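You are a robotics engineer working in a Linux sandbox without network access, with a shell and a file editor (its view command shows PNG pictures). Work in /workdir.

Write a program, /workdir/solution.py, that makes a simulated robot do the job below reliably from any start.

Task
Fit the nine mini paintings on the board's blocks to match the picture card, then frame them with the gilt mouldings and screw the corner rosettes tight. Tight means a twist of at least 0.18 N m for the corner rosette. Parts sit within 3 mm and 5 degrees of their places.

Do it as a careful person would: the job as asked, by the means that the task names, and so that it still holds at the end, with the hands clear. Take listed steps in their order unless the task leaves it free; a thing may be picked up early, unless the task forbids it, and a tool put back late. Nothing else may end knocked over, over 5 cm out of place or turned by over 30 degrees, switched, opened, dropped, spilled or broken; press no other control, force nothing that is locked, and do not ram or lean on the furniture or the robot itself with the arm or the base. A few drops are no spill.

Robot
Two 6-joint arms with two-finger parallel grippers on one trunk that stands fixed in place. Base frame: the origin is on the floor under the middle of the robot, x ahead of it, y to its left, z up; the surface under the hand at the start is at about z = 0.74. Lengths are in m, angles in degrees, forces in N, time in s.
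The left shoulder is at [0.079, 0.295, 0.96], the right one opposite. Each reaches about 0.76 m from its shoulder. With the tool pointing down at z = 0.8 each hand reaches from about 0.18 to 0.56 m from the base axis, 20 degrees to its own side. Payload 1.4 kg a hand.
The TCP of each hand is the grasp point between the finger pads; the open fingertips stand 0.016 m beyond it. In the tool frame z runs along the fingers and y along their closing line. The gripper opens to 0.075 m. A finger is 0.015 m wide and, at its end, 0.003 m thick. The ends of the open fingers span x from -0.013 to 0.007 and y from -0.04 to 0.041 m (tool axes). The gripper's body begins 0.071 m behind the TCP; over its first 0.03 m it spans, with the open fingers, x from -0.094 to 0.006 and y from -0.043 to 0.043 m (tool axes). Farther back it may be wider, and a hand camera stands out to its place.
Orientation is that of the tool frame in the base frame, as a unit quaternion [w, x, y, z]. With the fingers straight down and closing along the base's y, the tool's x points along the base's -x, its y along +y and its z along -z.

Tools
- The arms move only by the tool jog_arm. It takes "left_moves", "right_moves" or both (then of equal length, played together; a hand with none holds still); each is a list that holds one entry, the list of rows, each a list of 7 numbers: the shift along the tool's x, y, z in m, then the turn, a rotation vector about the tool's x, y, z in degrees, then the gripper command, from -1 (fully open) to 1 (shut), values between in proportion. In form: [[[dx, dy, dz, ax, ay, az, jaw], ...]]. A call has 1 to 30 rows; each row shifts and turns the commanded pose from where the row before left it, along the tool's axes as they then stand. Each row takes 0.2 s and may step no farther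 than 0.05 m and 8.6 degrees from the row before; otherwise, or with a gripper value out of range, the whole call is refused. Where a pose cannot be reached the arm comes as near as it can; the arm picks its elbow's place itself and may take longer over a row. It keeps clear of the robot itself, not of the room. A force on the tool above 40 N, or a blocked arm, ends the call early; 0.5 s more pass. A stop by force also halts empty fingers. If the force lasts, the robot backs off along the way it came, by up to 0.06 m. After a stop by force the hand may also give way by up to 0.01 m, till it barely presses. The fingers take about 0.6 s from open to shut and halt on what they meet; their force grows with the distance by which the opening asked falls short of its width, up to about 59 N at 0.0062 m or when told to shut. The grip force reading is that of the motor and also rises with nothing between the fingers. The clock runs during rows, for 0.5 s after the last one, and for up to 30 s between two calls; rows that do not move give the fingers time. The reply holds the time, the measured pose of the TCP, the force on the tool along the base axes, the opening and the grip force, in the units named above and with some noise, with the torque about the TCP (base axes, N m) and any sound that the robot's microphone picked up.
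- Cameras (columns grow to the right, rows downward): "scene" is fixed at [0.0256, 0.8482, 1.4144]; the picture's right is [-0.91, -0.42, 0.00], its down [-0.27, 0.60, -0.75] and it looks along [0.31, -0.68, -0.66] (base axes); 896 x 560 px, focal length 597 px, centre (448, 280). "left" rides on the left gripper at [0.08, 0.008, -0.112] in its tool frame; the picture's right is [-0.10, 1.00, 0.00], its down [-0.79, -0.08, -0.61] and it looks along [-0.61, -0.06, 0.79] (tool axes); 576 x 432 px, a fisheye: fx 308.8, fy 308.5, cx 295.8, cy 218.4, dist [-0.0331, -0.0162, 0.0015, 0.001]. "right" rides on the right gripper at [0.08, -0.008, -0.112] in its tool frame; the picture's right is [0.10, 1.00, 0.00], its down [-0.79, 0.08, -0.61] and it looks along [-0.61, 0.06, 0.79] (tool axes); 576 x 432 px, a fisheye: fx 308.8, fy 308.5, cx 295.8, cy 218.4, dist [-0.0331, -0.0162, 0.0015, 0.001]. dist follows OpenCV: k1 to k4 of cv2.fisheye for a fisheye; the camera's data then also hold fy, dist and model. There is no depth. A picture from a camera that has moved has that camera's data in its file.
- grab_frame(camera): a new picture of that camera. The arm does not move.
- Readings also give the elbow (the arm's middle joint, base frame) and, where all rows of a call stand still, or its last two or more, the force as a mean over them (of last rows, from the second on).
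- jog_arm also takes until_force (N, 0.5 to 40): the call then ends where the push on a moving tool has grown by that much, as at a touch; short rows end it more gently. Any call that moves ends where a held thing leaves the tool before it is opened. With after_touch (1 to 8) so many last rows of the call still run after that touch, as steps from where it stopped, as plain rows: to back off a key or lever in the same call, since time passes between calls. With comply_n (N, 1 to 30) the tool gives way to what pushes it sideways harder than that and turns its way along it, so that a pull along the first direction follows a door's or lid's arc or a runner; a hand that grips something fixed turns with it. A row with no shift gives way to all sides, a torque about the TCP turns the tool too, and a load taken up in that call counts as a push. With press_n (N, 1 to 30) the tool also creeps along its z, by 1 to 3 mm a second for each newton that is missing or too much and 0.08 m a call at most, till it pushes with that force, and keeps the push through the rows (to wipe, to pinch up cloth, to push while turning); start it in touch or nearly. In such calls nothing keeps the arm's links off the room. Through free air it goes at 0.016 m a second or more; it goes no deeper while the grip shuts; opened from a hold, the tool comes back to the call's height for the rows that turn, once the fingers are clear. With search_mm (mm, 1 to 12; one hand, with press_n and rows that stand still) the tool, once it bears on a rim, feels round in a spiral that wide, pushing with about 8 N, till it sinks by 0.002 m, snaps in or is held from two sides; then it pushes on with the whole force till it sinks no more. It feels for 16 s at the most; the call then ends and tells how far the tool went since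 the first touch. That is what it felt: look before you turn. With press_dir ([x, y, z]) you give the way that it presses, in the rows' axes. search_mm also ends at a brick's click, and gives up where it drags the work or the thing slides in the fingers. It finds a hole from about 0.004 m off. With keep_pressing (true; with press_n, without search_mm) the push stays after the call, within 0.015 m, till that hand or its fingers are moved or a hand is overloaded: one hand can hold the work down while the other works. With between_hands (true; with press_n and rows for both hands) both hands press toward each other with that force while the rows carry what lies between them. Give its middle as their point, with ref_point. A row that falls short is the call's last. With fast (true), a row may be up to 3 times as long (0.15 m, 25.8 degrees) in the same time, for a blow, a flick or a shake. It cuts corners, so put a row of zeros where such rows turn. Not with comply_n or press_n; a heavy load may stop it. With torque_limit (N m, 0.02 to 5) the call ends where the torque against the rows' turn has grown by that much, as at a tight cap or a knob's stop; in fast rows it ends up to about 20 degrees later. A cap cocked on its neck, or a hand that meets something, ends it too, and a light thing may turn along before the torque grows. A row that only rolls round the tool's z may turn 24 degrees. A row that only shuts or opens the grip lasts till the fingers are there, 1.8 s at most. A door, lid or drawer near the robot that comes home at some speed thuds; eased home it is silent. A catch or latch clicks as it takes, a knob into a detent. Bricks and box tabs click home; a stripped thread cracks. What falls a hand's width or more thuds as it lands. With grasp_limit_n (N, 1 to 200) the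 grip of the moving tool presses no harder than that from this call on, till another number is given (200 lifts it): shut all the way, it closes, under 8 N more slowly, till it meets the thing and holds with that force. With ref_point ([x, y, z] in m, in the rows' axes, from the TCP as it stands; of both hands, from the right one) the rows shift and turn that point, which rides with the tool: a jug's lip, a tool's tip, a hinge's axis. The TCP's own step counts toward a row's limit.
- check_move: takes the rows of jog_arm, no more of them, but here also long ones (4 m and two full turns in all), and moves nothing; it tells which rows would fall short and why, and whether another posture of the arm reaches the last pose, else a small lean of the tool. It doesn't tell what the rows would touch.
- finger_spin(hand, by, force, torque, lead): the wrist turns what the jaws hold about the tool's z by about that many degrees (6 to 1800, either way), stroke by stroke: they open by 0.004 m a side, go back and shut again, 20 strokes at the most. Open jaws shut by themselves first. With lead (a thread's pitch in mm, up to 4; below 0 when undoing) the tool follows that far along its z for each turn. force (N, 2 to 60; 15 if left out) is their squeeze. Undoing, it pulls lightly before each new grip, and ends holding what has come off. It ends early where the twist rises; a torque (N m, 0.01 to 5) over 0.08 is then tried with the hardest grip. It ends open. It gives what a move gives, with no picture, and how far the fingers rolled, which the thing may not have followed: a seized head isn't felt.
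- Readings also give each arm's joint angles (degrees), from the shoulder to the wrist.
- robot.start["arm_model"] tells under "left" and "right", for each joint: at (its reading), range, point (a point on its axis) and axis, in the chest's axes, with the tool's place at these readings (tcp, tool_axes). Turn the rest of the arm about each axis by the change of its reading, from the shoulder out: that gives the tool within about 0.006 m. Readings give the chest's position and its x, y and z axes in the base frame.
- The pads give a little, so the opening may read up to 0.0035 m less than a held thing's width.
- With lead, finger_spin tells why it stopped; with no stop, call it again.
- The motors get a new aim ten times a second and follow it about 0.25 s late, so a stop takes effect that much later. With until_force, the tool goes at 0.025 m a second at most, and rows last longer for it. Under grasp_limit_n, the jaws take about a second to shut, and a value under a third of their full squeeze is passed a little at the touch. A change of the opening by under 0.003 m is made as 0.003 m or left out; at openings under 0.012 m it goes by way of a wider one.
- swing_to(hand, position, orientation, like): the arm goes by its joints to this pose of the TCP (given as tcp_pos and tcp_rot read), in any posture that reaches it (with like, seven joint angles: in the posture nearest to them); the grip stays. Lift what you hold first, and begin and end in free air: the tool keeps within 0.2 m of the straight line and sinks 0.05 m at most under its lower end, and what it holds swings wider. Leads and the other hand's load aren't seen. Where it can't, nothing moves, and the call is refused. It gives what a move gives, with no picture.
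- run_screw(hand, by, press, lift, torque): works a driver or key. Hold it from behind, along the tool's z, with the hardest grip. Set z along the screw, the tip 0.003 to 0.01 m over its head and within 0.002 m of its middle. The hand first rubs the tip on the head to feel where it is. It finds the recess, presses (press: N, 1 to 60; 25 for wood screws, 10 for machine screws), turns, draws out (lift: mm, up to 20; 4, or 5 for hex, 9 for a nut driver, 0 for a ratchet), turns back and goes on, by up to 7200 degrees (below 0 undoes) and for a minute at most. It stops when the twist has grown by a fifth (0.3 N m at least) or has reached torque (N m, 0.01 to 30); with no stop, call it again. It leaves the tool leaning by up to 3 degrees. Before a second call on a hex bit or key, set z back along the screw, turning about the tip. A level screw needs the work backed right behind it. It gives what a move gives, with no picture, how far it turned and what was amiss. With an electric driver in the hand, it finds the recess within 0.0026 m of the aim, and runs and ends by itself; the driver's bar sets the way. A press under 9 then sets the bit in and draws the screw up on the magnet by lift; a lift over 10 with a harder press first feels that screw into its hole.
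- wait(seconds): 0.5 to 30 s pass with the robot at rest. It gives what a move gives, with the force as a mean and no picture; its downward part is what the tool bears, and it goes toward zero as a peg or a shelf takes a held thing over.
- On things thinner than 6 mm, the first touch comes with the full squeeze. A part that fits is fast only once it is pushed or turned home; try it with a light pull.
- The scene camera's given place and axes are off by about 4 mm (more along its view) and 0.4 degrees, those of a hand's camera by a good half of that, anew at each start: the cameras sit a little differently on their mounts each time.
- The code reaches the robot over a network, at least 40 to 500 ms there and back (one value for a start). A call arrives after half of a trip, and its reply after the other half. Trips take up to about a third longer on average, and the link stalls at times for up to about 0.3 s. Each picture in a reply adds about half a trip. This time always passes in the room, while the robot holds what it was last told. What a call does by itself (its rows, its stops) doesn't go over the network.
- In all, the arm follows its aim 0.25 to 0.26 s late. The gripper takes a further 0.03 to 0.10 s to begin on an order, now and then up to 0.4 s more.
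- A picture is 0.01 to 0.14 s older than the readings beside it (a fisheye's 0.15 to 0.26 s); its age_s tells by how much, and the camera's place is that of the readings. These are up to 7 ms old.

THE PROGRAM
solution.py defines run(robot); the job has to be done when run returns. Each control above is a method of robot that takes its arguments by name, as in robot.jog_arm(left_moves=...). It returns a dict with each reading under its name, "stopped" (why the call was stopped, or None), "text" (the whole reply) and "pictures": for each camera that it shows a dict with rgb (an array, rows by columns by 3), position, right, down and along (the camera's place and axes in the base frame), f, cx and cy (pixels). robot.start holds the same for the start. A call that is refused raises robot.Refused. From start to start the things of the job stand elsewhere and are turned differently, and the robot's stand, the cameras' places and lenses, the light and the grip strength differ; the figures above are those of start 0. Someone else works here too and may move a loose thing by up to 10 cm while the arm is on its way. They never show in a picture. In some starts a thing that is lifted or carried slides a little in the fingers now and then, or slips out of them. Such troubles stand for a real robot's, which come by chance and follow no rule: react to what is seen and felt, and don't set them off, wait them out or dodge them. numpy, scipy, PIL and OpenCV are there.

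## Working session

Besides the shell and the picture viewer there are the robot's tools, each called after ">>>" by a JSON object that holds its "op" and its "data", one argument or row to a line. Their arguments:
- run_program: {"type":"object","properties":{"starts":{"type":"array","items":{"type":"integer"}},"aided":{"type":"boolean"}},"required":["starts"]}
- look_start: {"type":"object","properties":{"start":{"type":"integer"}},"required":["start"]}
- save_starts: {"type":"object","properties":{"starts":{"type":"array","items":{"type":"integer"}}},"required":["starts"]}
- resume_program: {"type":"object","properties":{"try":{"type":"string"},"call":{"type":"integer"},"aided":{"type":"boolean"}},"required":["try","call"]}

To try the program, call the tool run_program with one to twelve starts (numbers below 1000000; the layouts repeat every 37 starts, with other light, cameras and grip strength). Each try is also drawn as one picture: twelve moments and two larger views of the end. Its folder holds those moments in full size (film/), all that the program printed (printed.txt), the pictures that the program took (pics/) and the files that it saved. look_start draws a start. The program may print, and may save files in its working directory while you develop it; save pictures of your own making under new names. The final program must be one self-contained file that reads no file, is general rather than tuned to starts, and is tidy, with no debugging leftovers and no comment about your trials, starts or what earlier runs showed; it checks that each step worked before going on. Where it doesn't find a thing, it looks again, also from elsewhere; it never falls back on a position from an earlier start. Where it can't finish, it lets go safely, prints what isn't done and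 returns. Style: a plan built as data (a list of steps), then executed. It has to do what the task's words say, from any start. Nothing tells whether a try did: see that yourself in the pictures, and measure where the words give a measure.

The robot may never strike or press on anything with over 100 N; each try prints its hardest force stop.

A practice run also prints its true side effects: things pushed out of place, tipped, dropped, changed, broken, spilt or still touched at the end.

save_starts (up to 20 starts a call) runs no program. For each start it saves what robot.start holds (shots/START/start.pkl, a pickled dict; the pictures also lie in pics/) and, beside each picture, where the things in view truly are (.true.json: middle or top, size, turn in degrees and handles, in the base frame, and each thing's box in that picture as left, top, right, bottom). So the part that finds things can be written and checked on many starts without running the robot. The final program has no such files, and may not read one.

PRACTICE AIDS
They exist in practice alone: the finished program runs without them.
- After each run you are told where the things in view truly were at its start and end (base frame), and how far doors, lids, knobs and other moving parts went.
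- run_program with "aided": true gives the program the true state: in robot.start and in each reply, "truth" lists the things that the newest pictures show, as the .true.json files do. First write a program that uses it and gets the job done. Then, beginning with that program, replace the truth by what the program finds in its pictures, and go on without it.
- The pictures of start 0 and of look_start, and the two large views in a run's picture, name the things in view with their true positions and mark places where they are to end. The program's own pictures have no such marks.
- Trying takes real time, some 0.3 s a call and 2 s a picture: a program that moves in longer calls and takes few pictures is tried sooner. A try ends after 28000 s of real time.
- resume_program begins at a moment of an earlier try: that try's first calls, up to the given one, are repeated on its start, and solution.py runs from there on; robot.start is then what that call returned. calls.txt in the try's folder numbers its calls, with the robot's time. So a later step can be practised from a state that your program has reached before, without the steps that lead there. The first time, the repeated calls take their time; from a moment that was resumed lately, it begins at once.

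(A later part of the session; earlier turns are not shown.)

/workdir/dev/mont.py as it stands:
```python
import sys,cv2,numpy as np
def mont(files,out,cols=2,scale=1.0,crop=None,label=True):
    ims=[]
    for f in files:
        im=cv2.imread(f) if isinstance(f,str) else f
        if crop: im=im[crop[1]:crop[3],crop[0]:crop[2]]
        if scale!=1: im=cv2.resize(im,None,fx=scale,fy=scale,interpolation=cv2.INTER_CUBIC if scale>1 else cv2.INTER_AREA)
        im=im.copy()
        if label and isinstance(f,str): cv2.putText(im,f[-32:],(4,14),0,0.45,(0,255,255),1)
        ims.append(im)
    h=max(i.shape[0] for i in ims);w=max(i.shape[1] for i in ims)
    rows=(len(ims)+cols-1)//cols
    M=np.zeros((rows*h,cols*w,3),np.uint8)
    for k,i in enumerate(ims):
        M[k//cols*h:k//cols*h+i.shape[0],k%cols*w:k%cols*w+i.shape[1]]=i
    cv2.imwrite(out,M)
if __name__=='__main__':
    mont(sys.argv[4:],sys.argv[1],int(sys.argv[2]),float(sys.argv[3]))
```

View /workdir/tmp/lay.png

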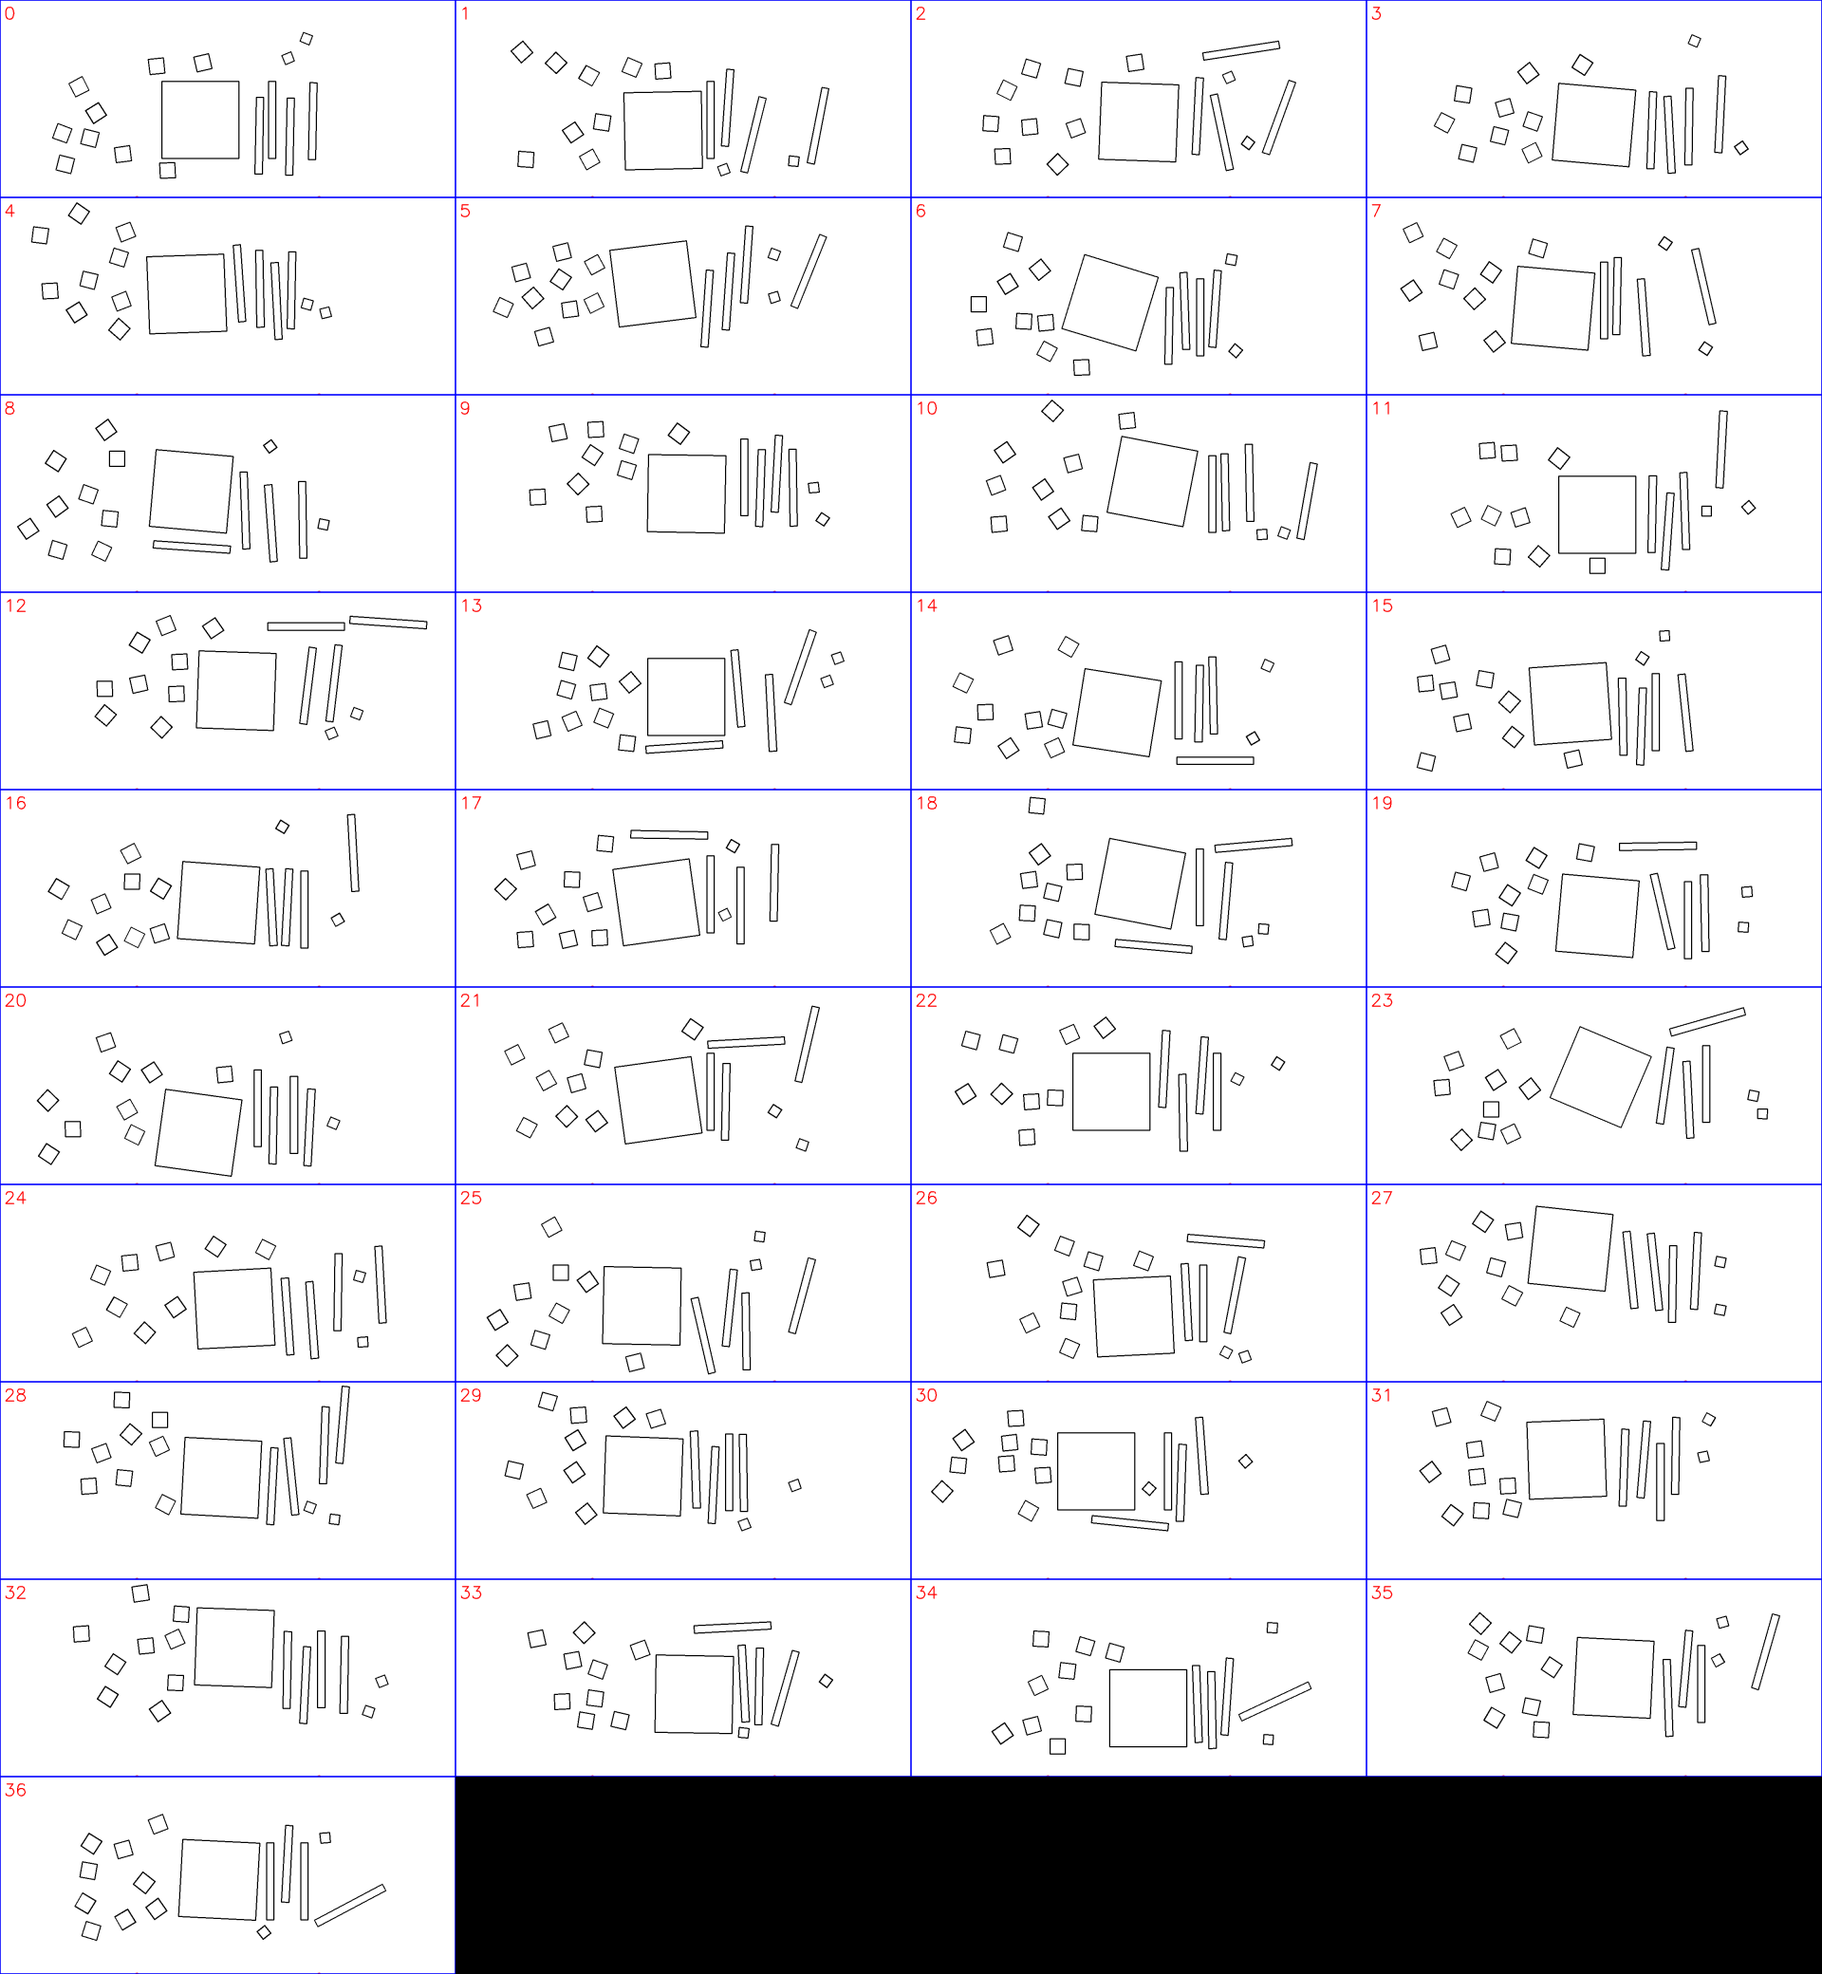

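>>> {"op": "look_start", "data": {
  "start": 5
}}

```text
clock: 0.0
left_tcp_pos: [0.2738, 0.5748, 0.9631]
left_tcp_rot: [0.002, -0.001, 1.0, 0.004]
left_wrist_force: [0.3, -0.5, 0.7]
left_ft_torque: [-0.01, 0.02, -0.01]
left_gripper_width: 0.0751
left_gripper_force: 0.2
left_joint angles: [-46.8, 22.8, 0.0, 80.9, 75.8, 90.2, -46.7]
left_elbow: [0.1439, 0.3892, 1.2029]
right_tcp_pos: [0.2944, -0.4182, 0.959]
right_tcp_rot: [-0.002, 0.002, 1.0, -0.004]
right_wrist_force: [0.9, 0.8, 0.2]
right_ft_torque: [0.01, -0.03, 0.03]
right_gripper_width: 0.0751
right_gripper_force: 0.0
right_joint angles: [-22.8, 6.8, 0.0, 102.1, 71.0, 90.4, -22.6]
right_elbow: [0.107, -0.3199, 1.2219]
chest position: [0.0002, 0.0002, 0.96]
chest axes: [[1.0, 0.0, 0.0], [0.0, 1.0, 0.0], [0.0, 0.0, 1.0]]
pictures: runs/003_start5/pics/000_scene.png, runs/003_start5/pics/000_right.png, runs/003_start5/pics/000_left.png
```

View /workdir/runs/003_start5/pics/000_scene.png

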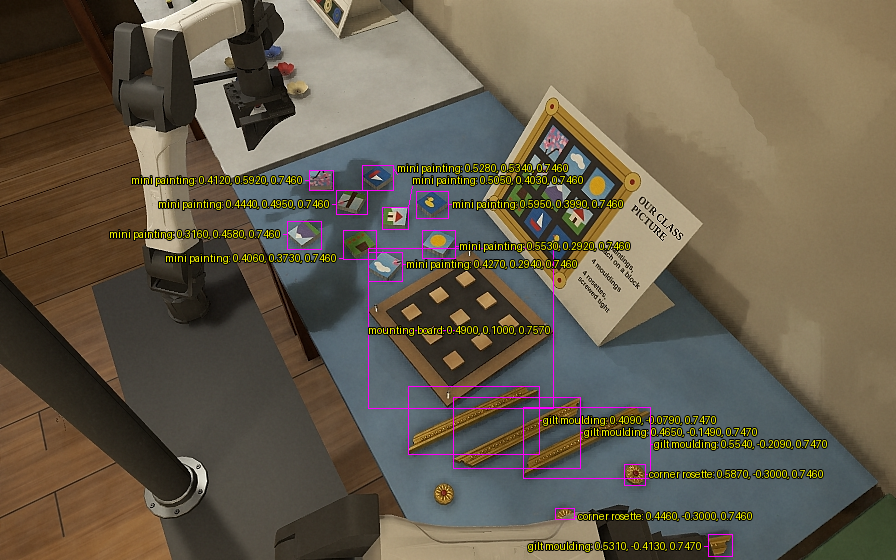

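```bash
cd /workdir; python3 - <<'E'
import sys; sys.path.insert(0,'dev')
from mont import mont
mont(['shots/5/pics/000_scene.png'],'tmp/a.png',1,3.5,(340,60,740,520))
E
```

```text
(no output)
```

View /workdir/tmp/a.png

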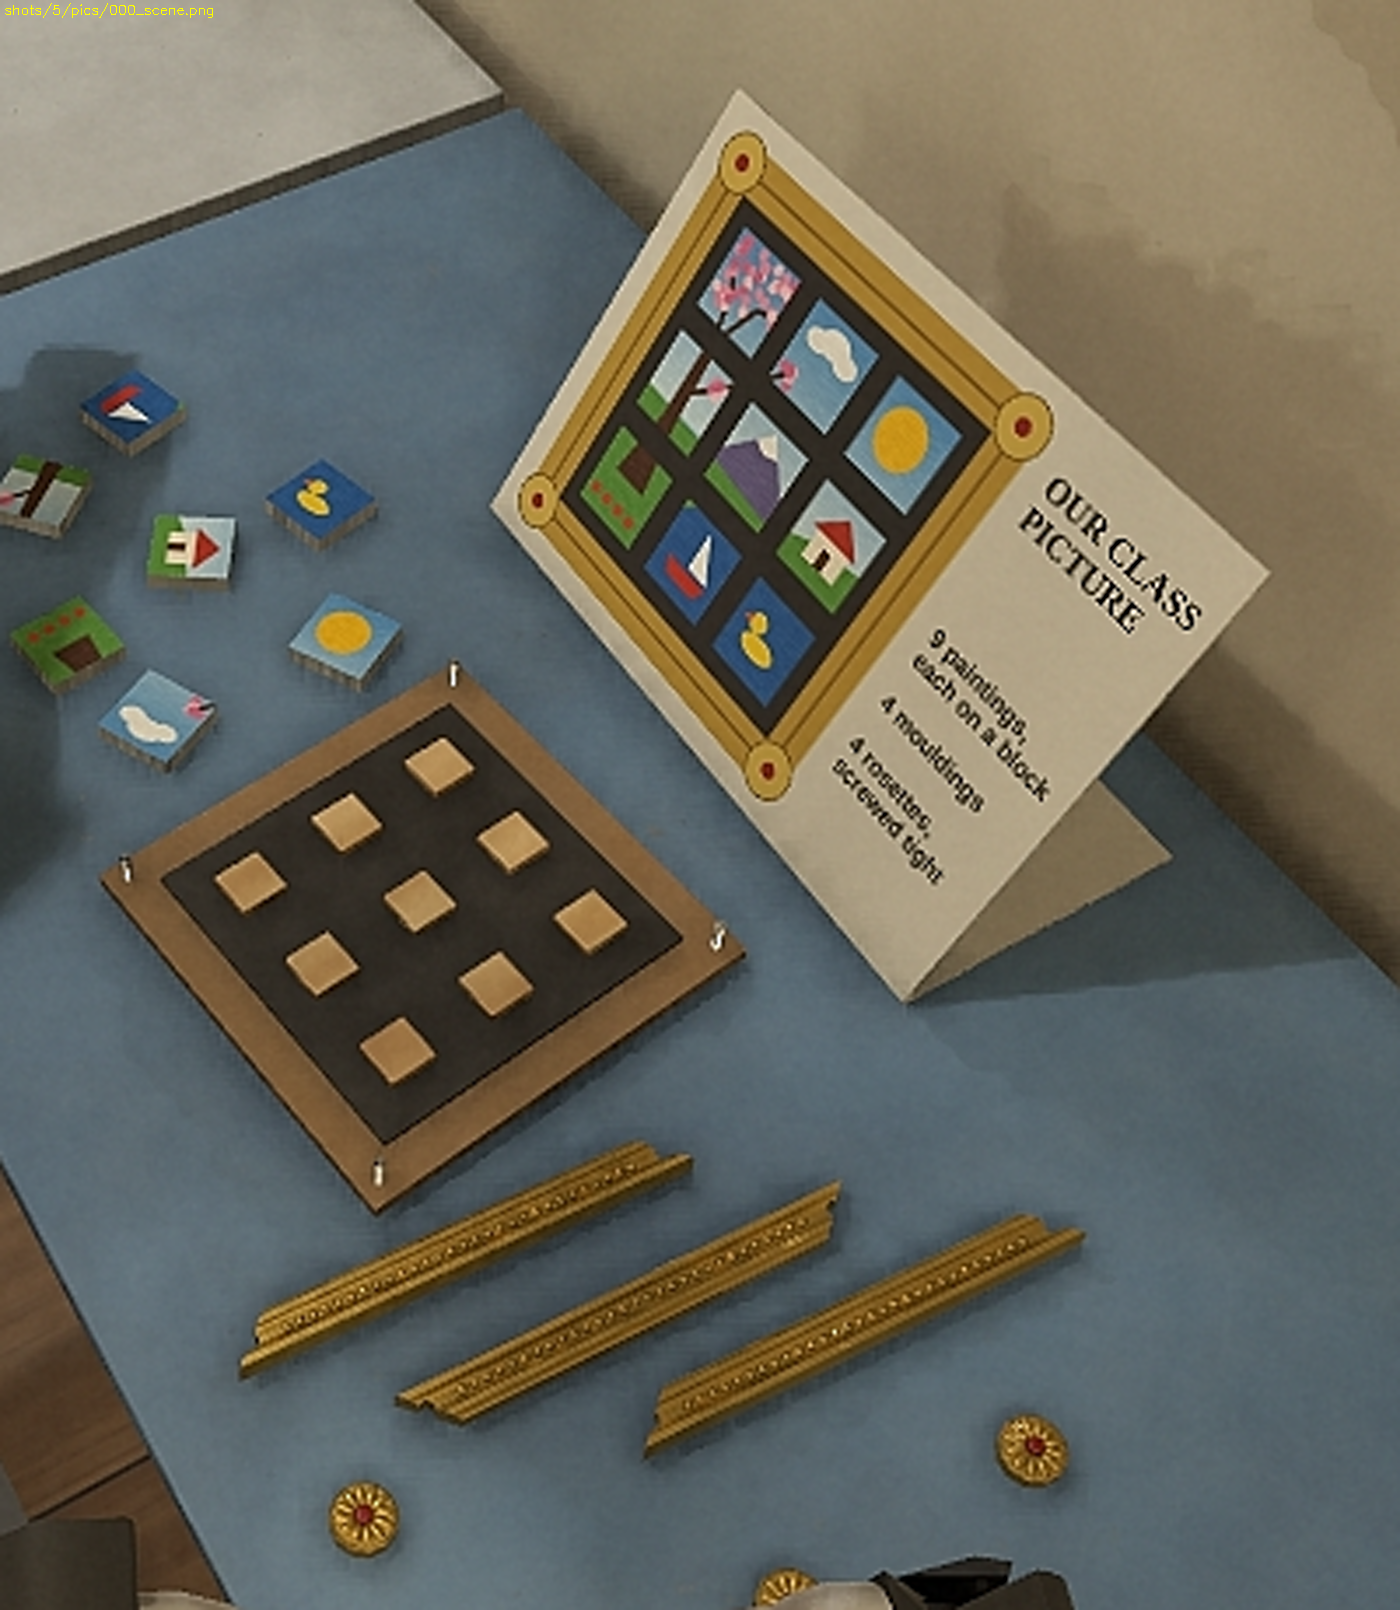

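```bash
cd /workdir; cat > solution.py <<'E'
import numpy as np, time, os, sys, pickle
from scipy.spatial.transform import Rotation as Rot
def q2R(q): return Rot.from_quat([q[1],q[2],q[3],q[0]]).as_matrix()
def R2q(R):
    q=Rot.from_matrix(R).as_quat(); return [float(q[3]),float(q[0]),float(q[1]),float(q[2])]
D=np.diag([-1.,1,-1])
def down(yaw,tilt=0): return Rot.from_euler('z',yaw,degrees=True).as_matrix()@Rot.from_euler('y',-tilt,degrees=True).as_matrix()@D
def run(robot):
    print(os.getcwd(), os.listdir('.'), os.path.exists('/workdir/dev'), os.cpu_count(), sys.version)
    print([a for a in dir(robot) if not a.startswith('_')])
    log=[]
    def call(name,**k):
        t=time.time()
        try: r=getattr(robot,name)(**k)
        except robot.Refused as e:
            print('REFUSED',name,e); return None
        print('==',name,k if name!='jog_arm' else '',round(time.time()-t,2),list(r.get('pictures',{})),[x for x in r if x not in robot.start]); print(r['text'])
        log.append((name,k,r)); return r
    call('jog_arm',left_moves=[[[0,0,0.01,0,0,0,-1]]])
    call('check_move',left_moves=[[[-0.4,0,0.1,0,0,0,-1]]])
    call('swing_to',hand='left',position=[0.36,0.09,0.90],orientation=R2q(down(0)))
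    call('grab_frame',camera='left')
    call('swing_to',hand='left',position=[0.38,0.09,0.82],orientation=R2q(down(0)))
    call('grab_frame',camera='left')
    call('swing_to',hand='left',position=[0.38,0.09,0.82],orientation=R2q(down(-80)))
    call('grab_frame',camera='left')
    call('grab_frame',camera='scene')
    call('swing_to',hand='left',position=[0.32,0.45,0.81],orientation=R2q(down(0)))
    call('grab_frame',camera='left')
    call('swing_to',hand='right',position=[0.30,-0.17,0.81],orientation=R2q(down(0)))
    call('grab_frame',camera='right')
    call('swing_to',hand='right',position=[0.46,-0.15,0.81],orientation=R2q(down(60)))
    call('grab_frame',camera='right')
    call('jog_arm',right_moves=[[[0,0,0,0,0,0,1]]*4])
    call('wait',seconds=0.5)
    pickle.dump(log,open('log.pkl','wb'))
E
```

```text
(no output)
```

>>> {"op": "run_program", "data": {
  "starts": [0],
  "aided": true
}}

```text
start 0: the program ran to its end; ended at 13 s after 17 calls; force stops 0; side effects: none; picture: runs/004_start0/film.png
truly, at the start (base frame, m): mounting board middle [0.38, 0.09, 0.757], turned -90.0 degrees; mini painting middle [0.267, 0.345, 0.746], turned -172.0 degrees; mini painting middle [0.234, 0.535, 0.746], turned 76.0 degrees; mini painting middle [0.403, 0.434, 0.746], turned 32.0 degrees; mini painting middle [0.32, 0.454, 0.746], turned 166.0 degrees; mini painting middle [0.336, 0.545, 0.746], turned 160.0 degrees; mini painting middle [0.557, 0.234, 0.746], turned 6.0 degrees; mini painting middle [0.214, 0.198, 0.746], turned 92.0 degrees; mini painting middle [0.568, 0.082, 0.746], turned 13.0 degrees; mini painting middle [0.489, 0.49, 0.746], turned -63.0 degrees; gilt moulding middle [0.328, -0.104, 0.747], turned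 -1.0 degrees; gilt moulding middle [0.38, -0.146, 0.747], turned -180.0 degrees; gilt moulding middle [0.325, -0.205, 0.747], turned 179.0 degrees; gilt moulding middle [0.376, -0.28, 0.747], turned -1.0 degrees; corner rosette middle [0.648, -0.259, 0.746], turned 69.0 degrees; corner rosette middle [0.583, -0.199, 0.746], turned -68.0 degrees
truly, at the end (base frame, m): mounting board middle [0.38, 0.09, 0.757], turned -90.0 degrees; mini painting middle [0.267, 0.345, 0.746], turned -172.0 degrees; mini painting middle [0.234, 0.535, 0.746], turned 76.0 degrees; mini painting middle [0.403, 0.434, 0.746], turned 32.0 degrees; mini painting middle [0.32, 0.454, 0.746], turned 166.0 degrees; mini painting middle [0.336, 0.545, 0.746], turned 160.0 degrees; mini painting middle [0.557, 0.234, 0.746], turned 6.0 degrees; mini painting middle [0.214, 0.198, 0.746], turned 92.0 degrees; mini painting middle [0.568, 0.082, 0.746], turned 13.0 degrees; mini painting middle [0.489, 0.49, 0.746], turned -63.0 degrees; gilt moulding middle [0.328, -0.104, 0.747], turned -1.0 degrees; gilt moulding middle [0.38, -0.146, 0.747], turned -180.0 degrees; gilt moulding middle [0.325, -0.205, 0.747], turned 179.0 degrees; gilt moulding middle [0.376, -0.28, 0.747], turned -1.0 degrees; corner rosette middle [0.648, -0.259, 0.746], turned 69.0 degrees; corner rosette middle [0.583, -0.199, 0.746], turned -68.0 degrees
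.01, -0.02, -0.01]
left_gripper_width: 0.075
left_gripper_force: 0.0
left_joint angles: [-26.2, 26.6, 0.0, 113.3, 40.5, 90.7, -26.4]
left_elbow: [0.1839, 0.3609, 1.1961]
right_tcp_pos: [0.4587, -0.1492, 0.813]
right_tcp_rot: [0.0, -0.501, 0.866, 0.0]
right_wrist_force: [-1.6, -1.0, -0.8]
right_ft_torque: [0.02, -0.02, -0.01]
right_gripper_width: 0.075
right_gripper_force: 0.1
right_joint angles: [24.2, 49.6, 0.0, 72.2, 58.2, 90.0, -35.9]
right_elbow: [0.262, -0.2089, 1.131]
chest position: [-0.0001, -0.0, 0.96]
chest axes: [[1.0, 0.0, 0.0], [0.0, 1.0, 0.0], [0.0, 0.0, 1.0]]
== grab_frame {'camera': 'right'} 1.27 ['right'] ['taken']
taken
== jog_arm  1.01 [] ['left_mean force', 'right_mean force', "right joints allow a turn about the tool's z of"]
clock: 11.8
left_tcp_pos: [0.3203, 0.4519, 0.8074]
left_tcp_rot: [-0.006, 0.002, 1.0, 0.004]
left_wrist_force: [0.4, 0.9, -1.3]
left_mean force: [0.5, 0.16, -0.18]
left_ft_torque: [0.04, 0.02, -0.02]
left_gripper_width: 0.075
left_gripper_force: 0.0
left_joint angles: [-26.2, 26.6, 0.0, 113.4, 40.5, 90.6, -26.4]
left_elbow: [0.1839, 0.3609, 1.1961]
right_tcp_pos: [0.4593, -0.1489, 0.813]
right_tcp_rot: [0.001, -0.501, 0.866, 0.001]
right_wrist_force: [-1.0, -0.9, 0.2]
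right_mean force: [-0.92, -0.25, 0.11]
right_ft_torque: [0.0, -0.02, -0.01]
right_gripper_width: 0.0
right_gripper_force: 40.9
right_joint angles: [24.2, 49.7, 0.0, 71.9, 58.3, 90.0, -35.9]
right_elbow: [0.262, -0.2089, 1.131]
right joints allow a turn about the tool's z of: [160.0, -80.0]
chest position: [-0.0001, -0.0, 0.96]
chest axes: [[1.0, 0.0, 0.0], [0.0, 1.0, 0.0], [0.0, 0.0, 1.0]]
== wait {'seconds': 0.5} 1.0 [] ['left_mean force', 'right_mean force']
clock: 12.9
left_tcp_pos: [0.3203, 0.4518, 0.8074]
left_tcp_rot: [-0.006, 0.002, 1.0, 0.004]
left_wrist_force: [0.4, 0.9, -0.1]
left_mean force: [0.97, 0.29, -0.51]
left_ft_torque: [0.02, 0.01, -0.03]
left_gripper_width: 0.075
left_gripper_force: 0.1
left_joint angles: [-26.2, 26.6, 0.0, 113.4, 40.5, 90.6, -26.4]
left_elbow: [0.1839, 0.3609, 1.1961]
right_tcp_pos: [0.4593, -0.1489, 0.813]
right_tcp_rot: [0.001, -0.501, 0.866, 0.001]
right_wrist_force: [-1.7, -0.1, -0.5]
right_mean force: [-0.86, -0.46, -0.16]
right_ft_torque: [-0.01, 0.0, -0.03]
right_gripper_width: 0.0
right_gripper_force: 40.4
right_joint angles: [24.2, 49.7, 0.0, 71.9, 58.3, 90.0, -35.9]
right_elbow: [0.262, -0.2089, 1.131]
chest position: [-0.0001, -0.0, 0.96]
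chest axes: [[1.0, 0.0, 0.0], [0.0, 1.0, 0.0], [0.0, 0.0, 1.0]]
```

```bash
cd /workdir; ls runs/004_start0 runs/004_start0/*/; cat runs/004_start0/calls.txt; grep -v -e '^right' -e '^chest' -e gripper runs/004_start0/printed.txt | head -70 | cut -c1-400
```

```text
runs/004_start0:
calls.txt
film
film.png
log.pkl
pics
printed.txt
solution.py

runs/004_start0/film/:
00_0s.png
01_0s.png
02_5s.png
03_5s.png
04_5s.png
05_5s.png
06_12s.png
07_12s.png
08_12s.png
09_12s.png
10_13s.png
11_13s.png

runs/004_start0/pics/:
000_left.json
000_left.png
000_right.json
000_right.png
000_scene.json
000_scene.png
004_left.json
004_left.png
006_left.json
006_left.png
008_left.json
008_left.png
009_scene.json
009_scene.png
011_left.json
011_left.png
013_right.json
013_right.png
015_right.json
015_right.png
1 0.8 s jog_arm
2 0.9 s check_move
3 2.0 s swing_to
4 2.1 s grab_frame
5 3.1 s swing_to
6 3.2 s grab_frame
7 4.5 s swing_to
8 4.7 s grab_frame
9 4.8 s grab_frame
10 6.5 s swing_to
11 6.6 s grab_frame
12 8.0 s swing_to
13 8.2 s grab_frame
14 9.6 s swing_to
15 9.7 s grab_frame
16 11.8 s jog_arm
17 12.9 s wait
/workdir/runs/004_start0 ['.link', 'solution.py', 'printed.txt', 'pics'] True 2 3.13.15 (main, Aug  5 2026, 12:25:43) [GCC 15.3.0]
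['Refused', 'start']
== jog_arm  0.48 [] ["left joints allow a turn about the tool's z of"]
clock: 0.8
left_tcp_pos: [0.3259, 0.2248, 0.9522]
left_tcp_rot: [0.004, 0.0, 1.0, 0.004]
left_wrist_force: [-1.1, -0.1, 0.8]
left_ft_torque: [0.03, -0.04, -0.01]
left_joint angles: [13.9, 10.3, 0.0, 99.6, 69.8, 90.5, 13.9]
left_elbow: [0.125, 0.284, 1.2202]
left joints allow a turn about the tool's z of: [140.0, -110.0]
== check_move {'left_moves': [[[-0.4, 0, 0.1, 0, 0, 0, -1]]]} 0.13 [] ['left hand would fall short']
left hand would fall short: row 1 (row 1: joint 4 at its end (1 is at the shoulder); short by 0.223 m and 0.0 degrees; no clear posture reaches the last pose from here)
== swing_to {'hand': 'left', 'position': [0.36, 0.09, 0.9], 'orientation': [0.0, 0.0, 1.0, 0.0]} 0.54 [] []
clock: 2.0
left_tcp_pos: [0.3592, 0.0919, 0.9013]
left_tcp_rot: [0.002, -0.001, 1.0, -0.001]
left_wrist_force: [-0.1, -0.2, 0.6]
left_ft_torque: [0.03, 0.02, 0.01]
left_joint angles: [31.2, 30.1, 0.0, 84.3, 65.4, 90.0, 31.3]
left_elbow: [0.1901, 0.2211, 1.188]
== grab_frame {'camera': 'left'} 0.88 ['left'] ['taken']
taken
== swing_to {'hand': 'left', 'position': [0.38, 0.09, 0.82], 'orientation': [0.0, 0.0, 1.0, 0.0]} 0.57 [] []
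clock: 3.1
left_tcp_pos: [0.3807, 0.088, 0.8234]
left_tcp_rot: [0.003, -0.003, 1.0, -0.002]
left_wrist_force: [1.2, 0.7, 0.3]
left_ft_torque: [0.02, 0.0, 0.03]
left_joint angles: [30.1, 39.6, 0.0, 87.5, 52.5, 90.0, 30.4]
left_elbow: [0.223, 0.206, 1.1639]
== grab_frame {'camera': 'left'} 0.9 ['left'] ['taken']
taken
== swing_to {'hand': 'left', 'position': [0.38, 0.09, 0.82], 'orientation': [0.0, 0.6427876096865393, 0.7660444431189781, 0.0]} 0.73 [] []
clock: 4.5
left_tcp_pos: [0.3806, 0.0909, 0.8172]
left_tcp_rot: [-0.002, 0.642, 0.767, 0.0]
left_wrist_force: [1.4, -1.2, 0.4]
left_ft_torque: [0.01, -0.04, 0.02]
left_joint angles: [37.6, 39.3, 0.0, 89.6, 51.4, 90.0, -42.2]
left_elbow: [0.2079, 0.186, 1.1641]
== grab_frame {'camera': 'left'} 0.99 ['left'] ['taken']
taken
== grab_frame {'camera': 'scene'} 0.92 ['scene'] ['taken']
taken
== swing_to {'hand': 'left', 'position': [0.32, 0.45, 0.81], 'orientation': [0.0, 0.0, 1.0, 0.0]} 0.88 [] []
clock: 6.5
left_tcp_pos: [0.3205, 0.4521, 0.8072]
left_tcp_rot: [-0.006, 0.002, 1.0, 0.004]
left_wrist_force: [-0.1, -0.1, 0.0]
left_ft_torque: [0.02, 0.01, -0.03]
left_joint angles: [-26.2, 26.7, 0.0, 113.3, 40.4, 90.7, -26.4]
left_elbow: [0.1839, 0.3609, 1.1961]
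== grab_frame {'camera': 'left'} 0.97 ['left'] ['taken']
taken
== swing_to {'hand': 'right', 'position': [0.3, -0.17, 0.81], 'orientation': [0.0, 0.0, 1.0, 0.0]} 0.84 [] []
clock: 8.0
left_tcp_pos: [0.3204, 0.452, 0.8073]
left_tcp_rot: [-0.006, 0.002, 1.0, 0.004]
left_wrist_force: [1.5, 0.1, -0.2]
left_ft_torque: [0.01, -0.02, 0.01]
left_joint angles: [-26.2, 26.6, 0.0, 113.3, 40.5, 90.7, -26.4]
left_elbow: [0.1839, 0.3609, 1.1961]
== grab_frame {'camera': 'right'} 0.93 ['right'] ['taken']
taken
== swing_to {'hand': 'right', 'position': [0.46, -0.15, 0.81], 'orientation': [0.0, -0.4999999999999999, 0.8660254037844386, 0.0]} 0.8 [] []
clock: 9.6
left_tcp_pos: [0.3204, 0.4519, 0.8073]
left_tcp_rot: [-0.006, 0.002, 1.0, 0.004]
left_wrist_force: [1.3, 0.2, -0.1]
```

```bash
cd /workdir; python3 dev/mont.py tmp/a.png 2 1.6 runs/004_start0/pics/{004_left,006_left,008_left,011_left,013_right,015_right}.png
```

```text
(no output)
```

View /workdir/tmp/a.png

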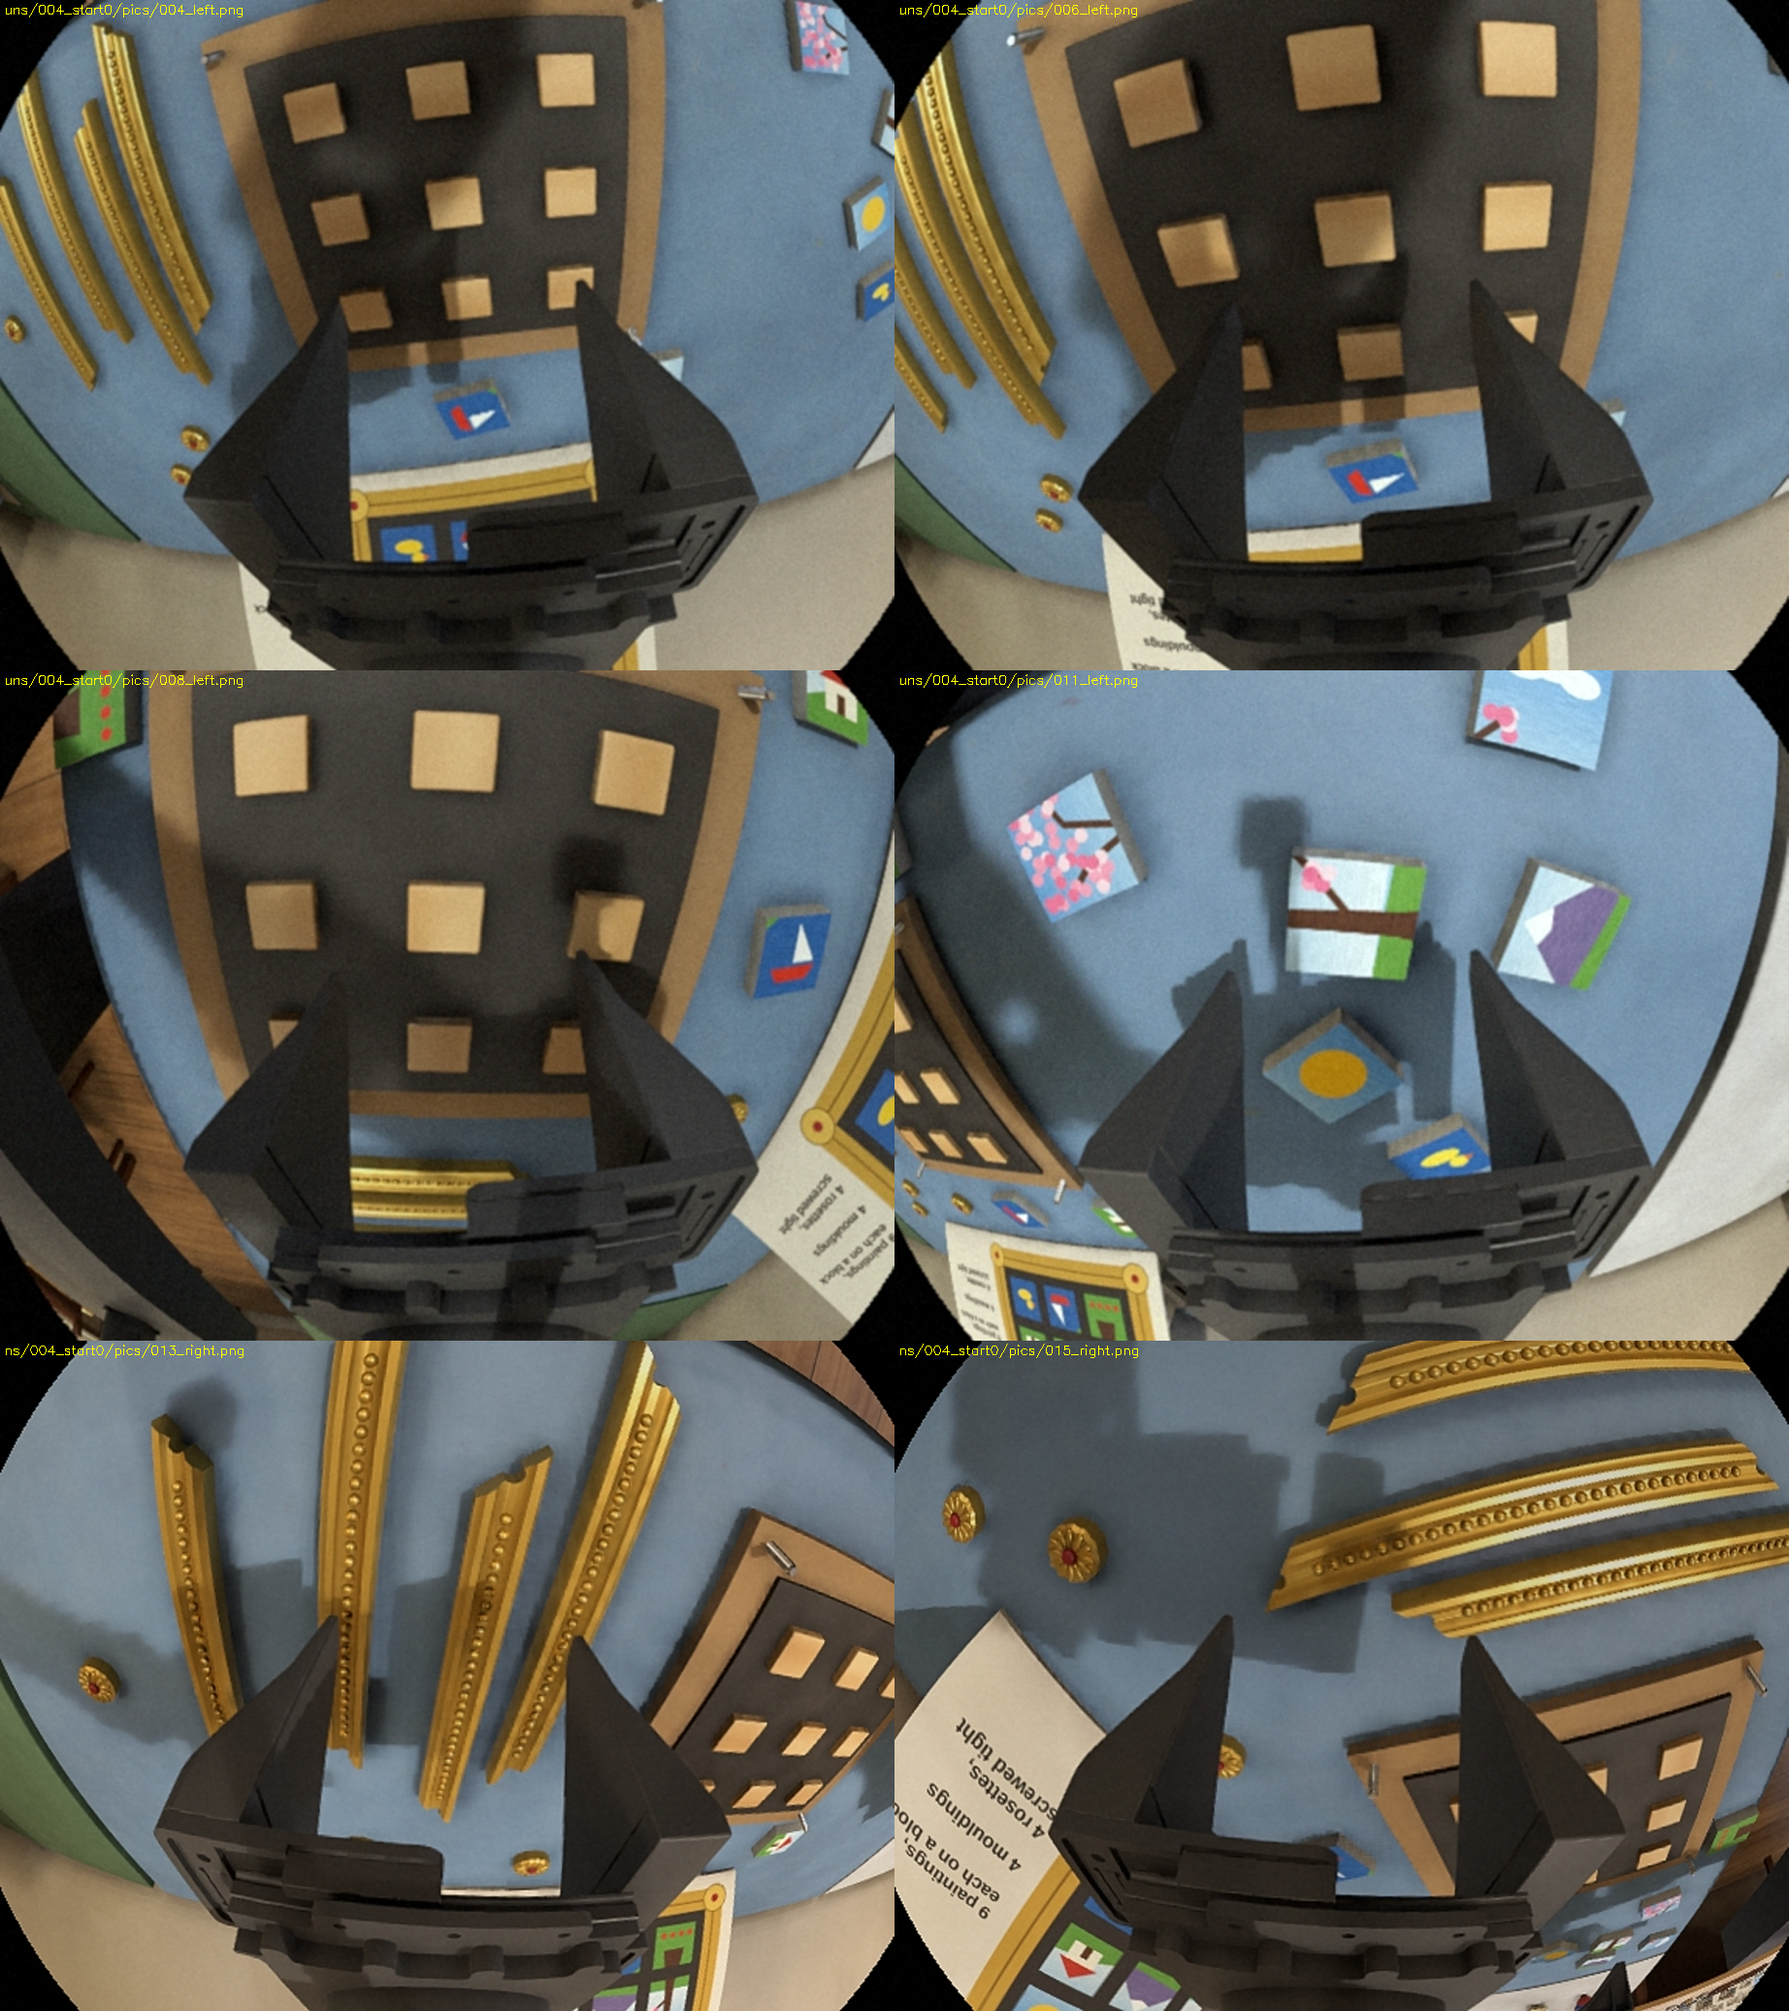

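```bash
cd /workdir
cat > dev/base.py <<'E'
import numpy as np, cv2, pickle, time, os
from scipy.spatial.transform import Rotation as Rot
def q2R(q): return Rot.from_quat([q[1],q[2],q[3],q[0]]).as_matrix()
def R2q(R):
    q=Rot.from_matrix(R).as_quat(); return [float(q[3]),float(q[0]),float(q[1]),float(q[2])]
D=np.diag([-1.,1,-1])
def rv(v): return Rot.from_rotvec(v).as_matrix()
def logR(R): return Rot.from_matrix(R).as_rotvec()
def Rz(a): return rv([0,0,np.radians(a)])
def Ry(a): return rv([0,np.radians(a),0])
def Rx(a): return rv([np.radians(a),0,0])
def down(yaw,tilt=0,side=0): return Rz(yaw)@Ry(-tilt)@Rx(side)@D
def TT(R=np.eye(3),p=(0,0,0)):
    T=np.eye(4);T[:3,:3]=R;T[:3,3]=p;return T
inv=np.linalg.inv
def tcp(r,h): return TT(q2R(r[h+'_tcp_rot']),r[h+'_tcp_pos'])
def camT(p):
    R=np.array([p['right'],p['down'],p['along']]).T
    u,_,v=np.linalg.svd(R); return TT(u@v,p['position'])
def proj(p,Xc):
    x,y,z=Xc[...,0],Xc[...,1],Xc[...,2]
    if p.get('model')=='fisheye':
        r=np.hypot(x,y)+1e-12;t=np.arctan2(r,z);k=p['dist'];t2=t*t
        s=t*(1+t2*(k[0]+t2*(k[1]+t2*(k[2]+t2*k[3]))))/r
        return np.stack([p['f']*x*s+p['cx'],p['fy']*y*s+p['cy']],-1)
    return np.stack([p['f']*x/z+p['cx'],p['f']*y/z+p['cy']],-1)
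def xf(T,X): return np.asarray(X)@T[:3,:3].T+T[:3,3]
class Rec:
    def __init__(s,robot,verbose=False):
        s.robot=robot;s.log=[('start',{},robot.start)];s.last=robot.start;s.v=verbose
    def __getattr__(s,name):
        def f(**k):
            try: r=getattr(s.robot,name)(**k)
            except s.robot.Refused as e:
                print('REFUSED',name,e); return None
            s.log.append((name,k,r))
            if 'left_tcp_pos' in r: s.last=r
            if r.get('stopped'): print('STOPPED',name,r['stopped'])
            return r
        return f
    def save(s): pickle.dump(s.log,open('log.pkl','wb'))
E
cat > solution.py <<'E'
import sys; sys.path.insert(0,'/workdir/dev')
from base import *
def run(robot):
    R=Rec(robot); rng=np.random.default_rng(1)
    b=[t for t in robot.start['truth'] if t['name']=='mounting board'][0]; c=np.array(b['centre'])
    for h,sg in (('left',1),('right',-1)):
        n=0
        while n<36:
            p=c+[rng.uniform(-.1,.08),rng.uniform(-.10,.10),0]; p[2]=rng.uniform(.80,.92)
            az=np.degrees(np.arctan2(p[1]-sg*.3,p[0]-.06))
            Rm=Rz(az)@Ry(-rng.uniform(-5,25))@Rx(rng.uniform(-12,12))@Rz(rng.uniform(-105,105))@D
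            if R.swing_to(hand=h,position=p.tolist(),orientation=R2q(Rm)) is None: continue
            R.wait(seconds=0.5)
            R.grab_frame(camera=h); n+=1
        R.swing_to(hand=h,position=[.3,sg*.42,.95],orientation=R2q(D))
    # small moves
    h='left'
    R.swing_to(hand=h,position=[.38,.09,.83],orientation=R2q(D))
    def show(tag):
        r=R.last; print(tag,r['clock'],r[h+'_tcp_pos'],r[h+'_tcp_rot'],r[h+'_joint angles'],r[h+'_wrist_force'])
    show('swing')
    for i in range(2): R.jog_arm(left_moves=[[[0,0,0,0,0,0,-1]]]); show('zero')
    for ax in range(3):
        for s in [1]*6+[-1]*8:
            row=[0,0,0,0,0,0,-1]; row[ax]=s*.001
            R.jog_arm(left_moves=[[row]]); show(f'{ax} {s}')
    R.save()
E
```

```text
(no output)
```

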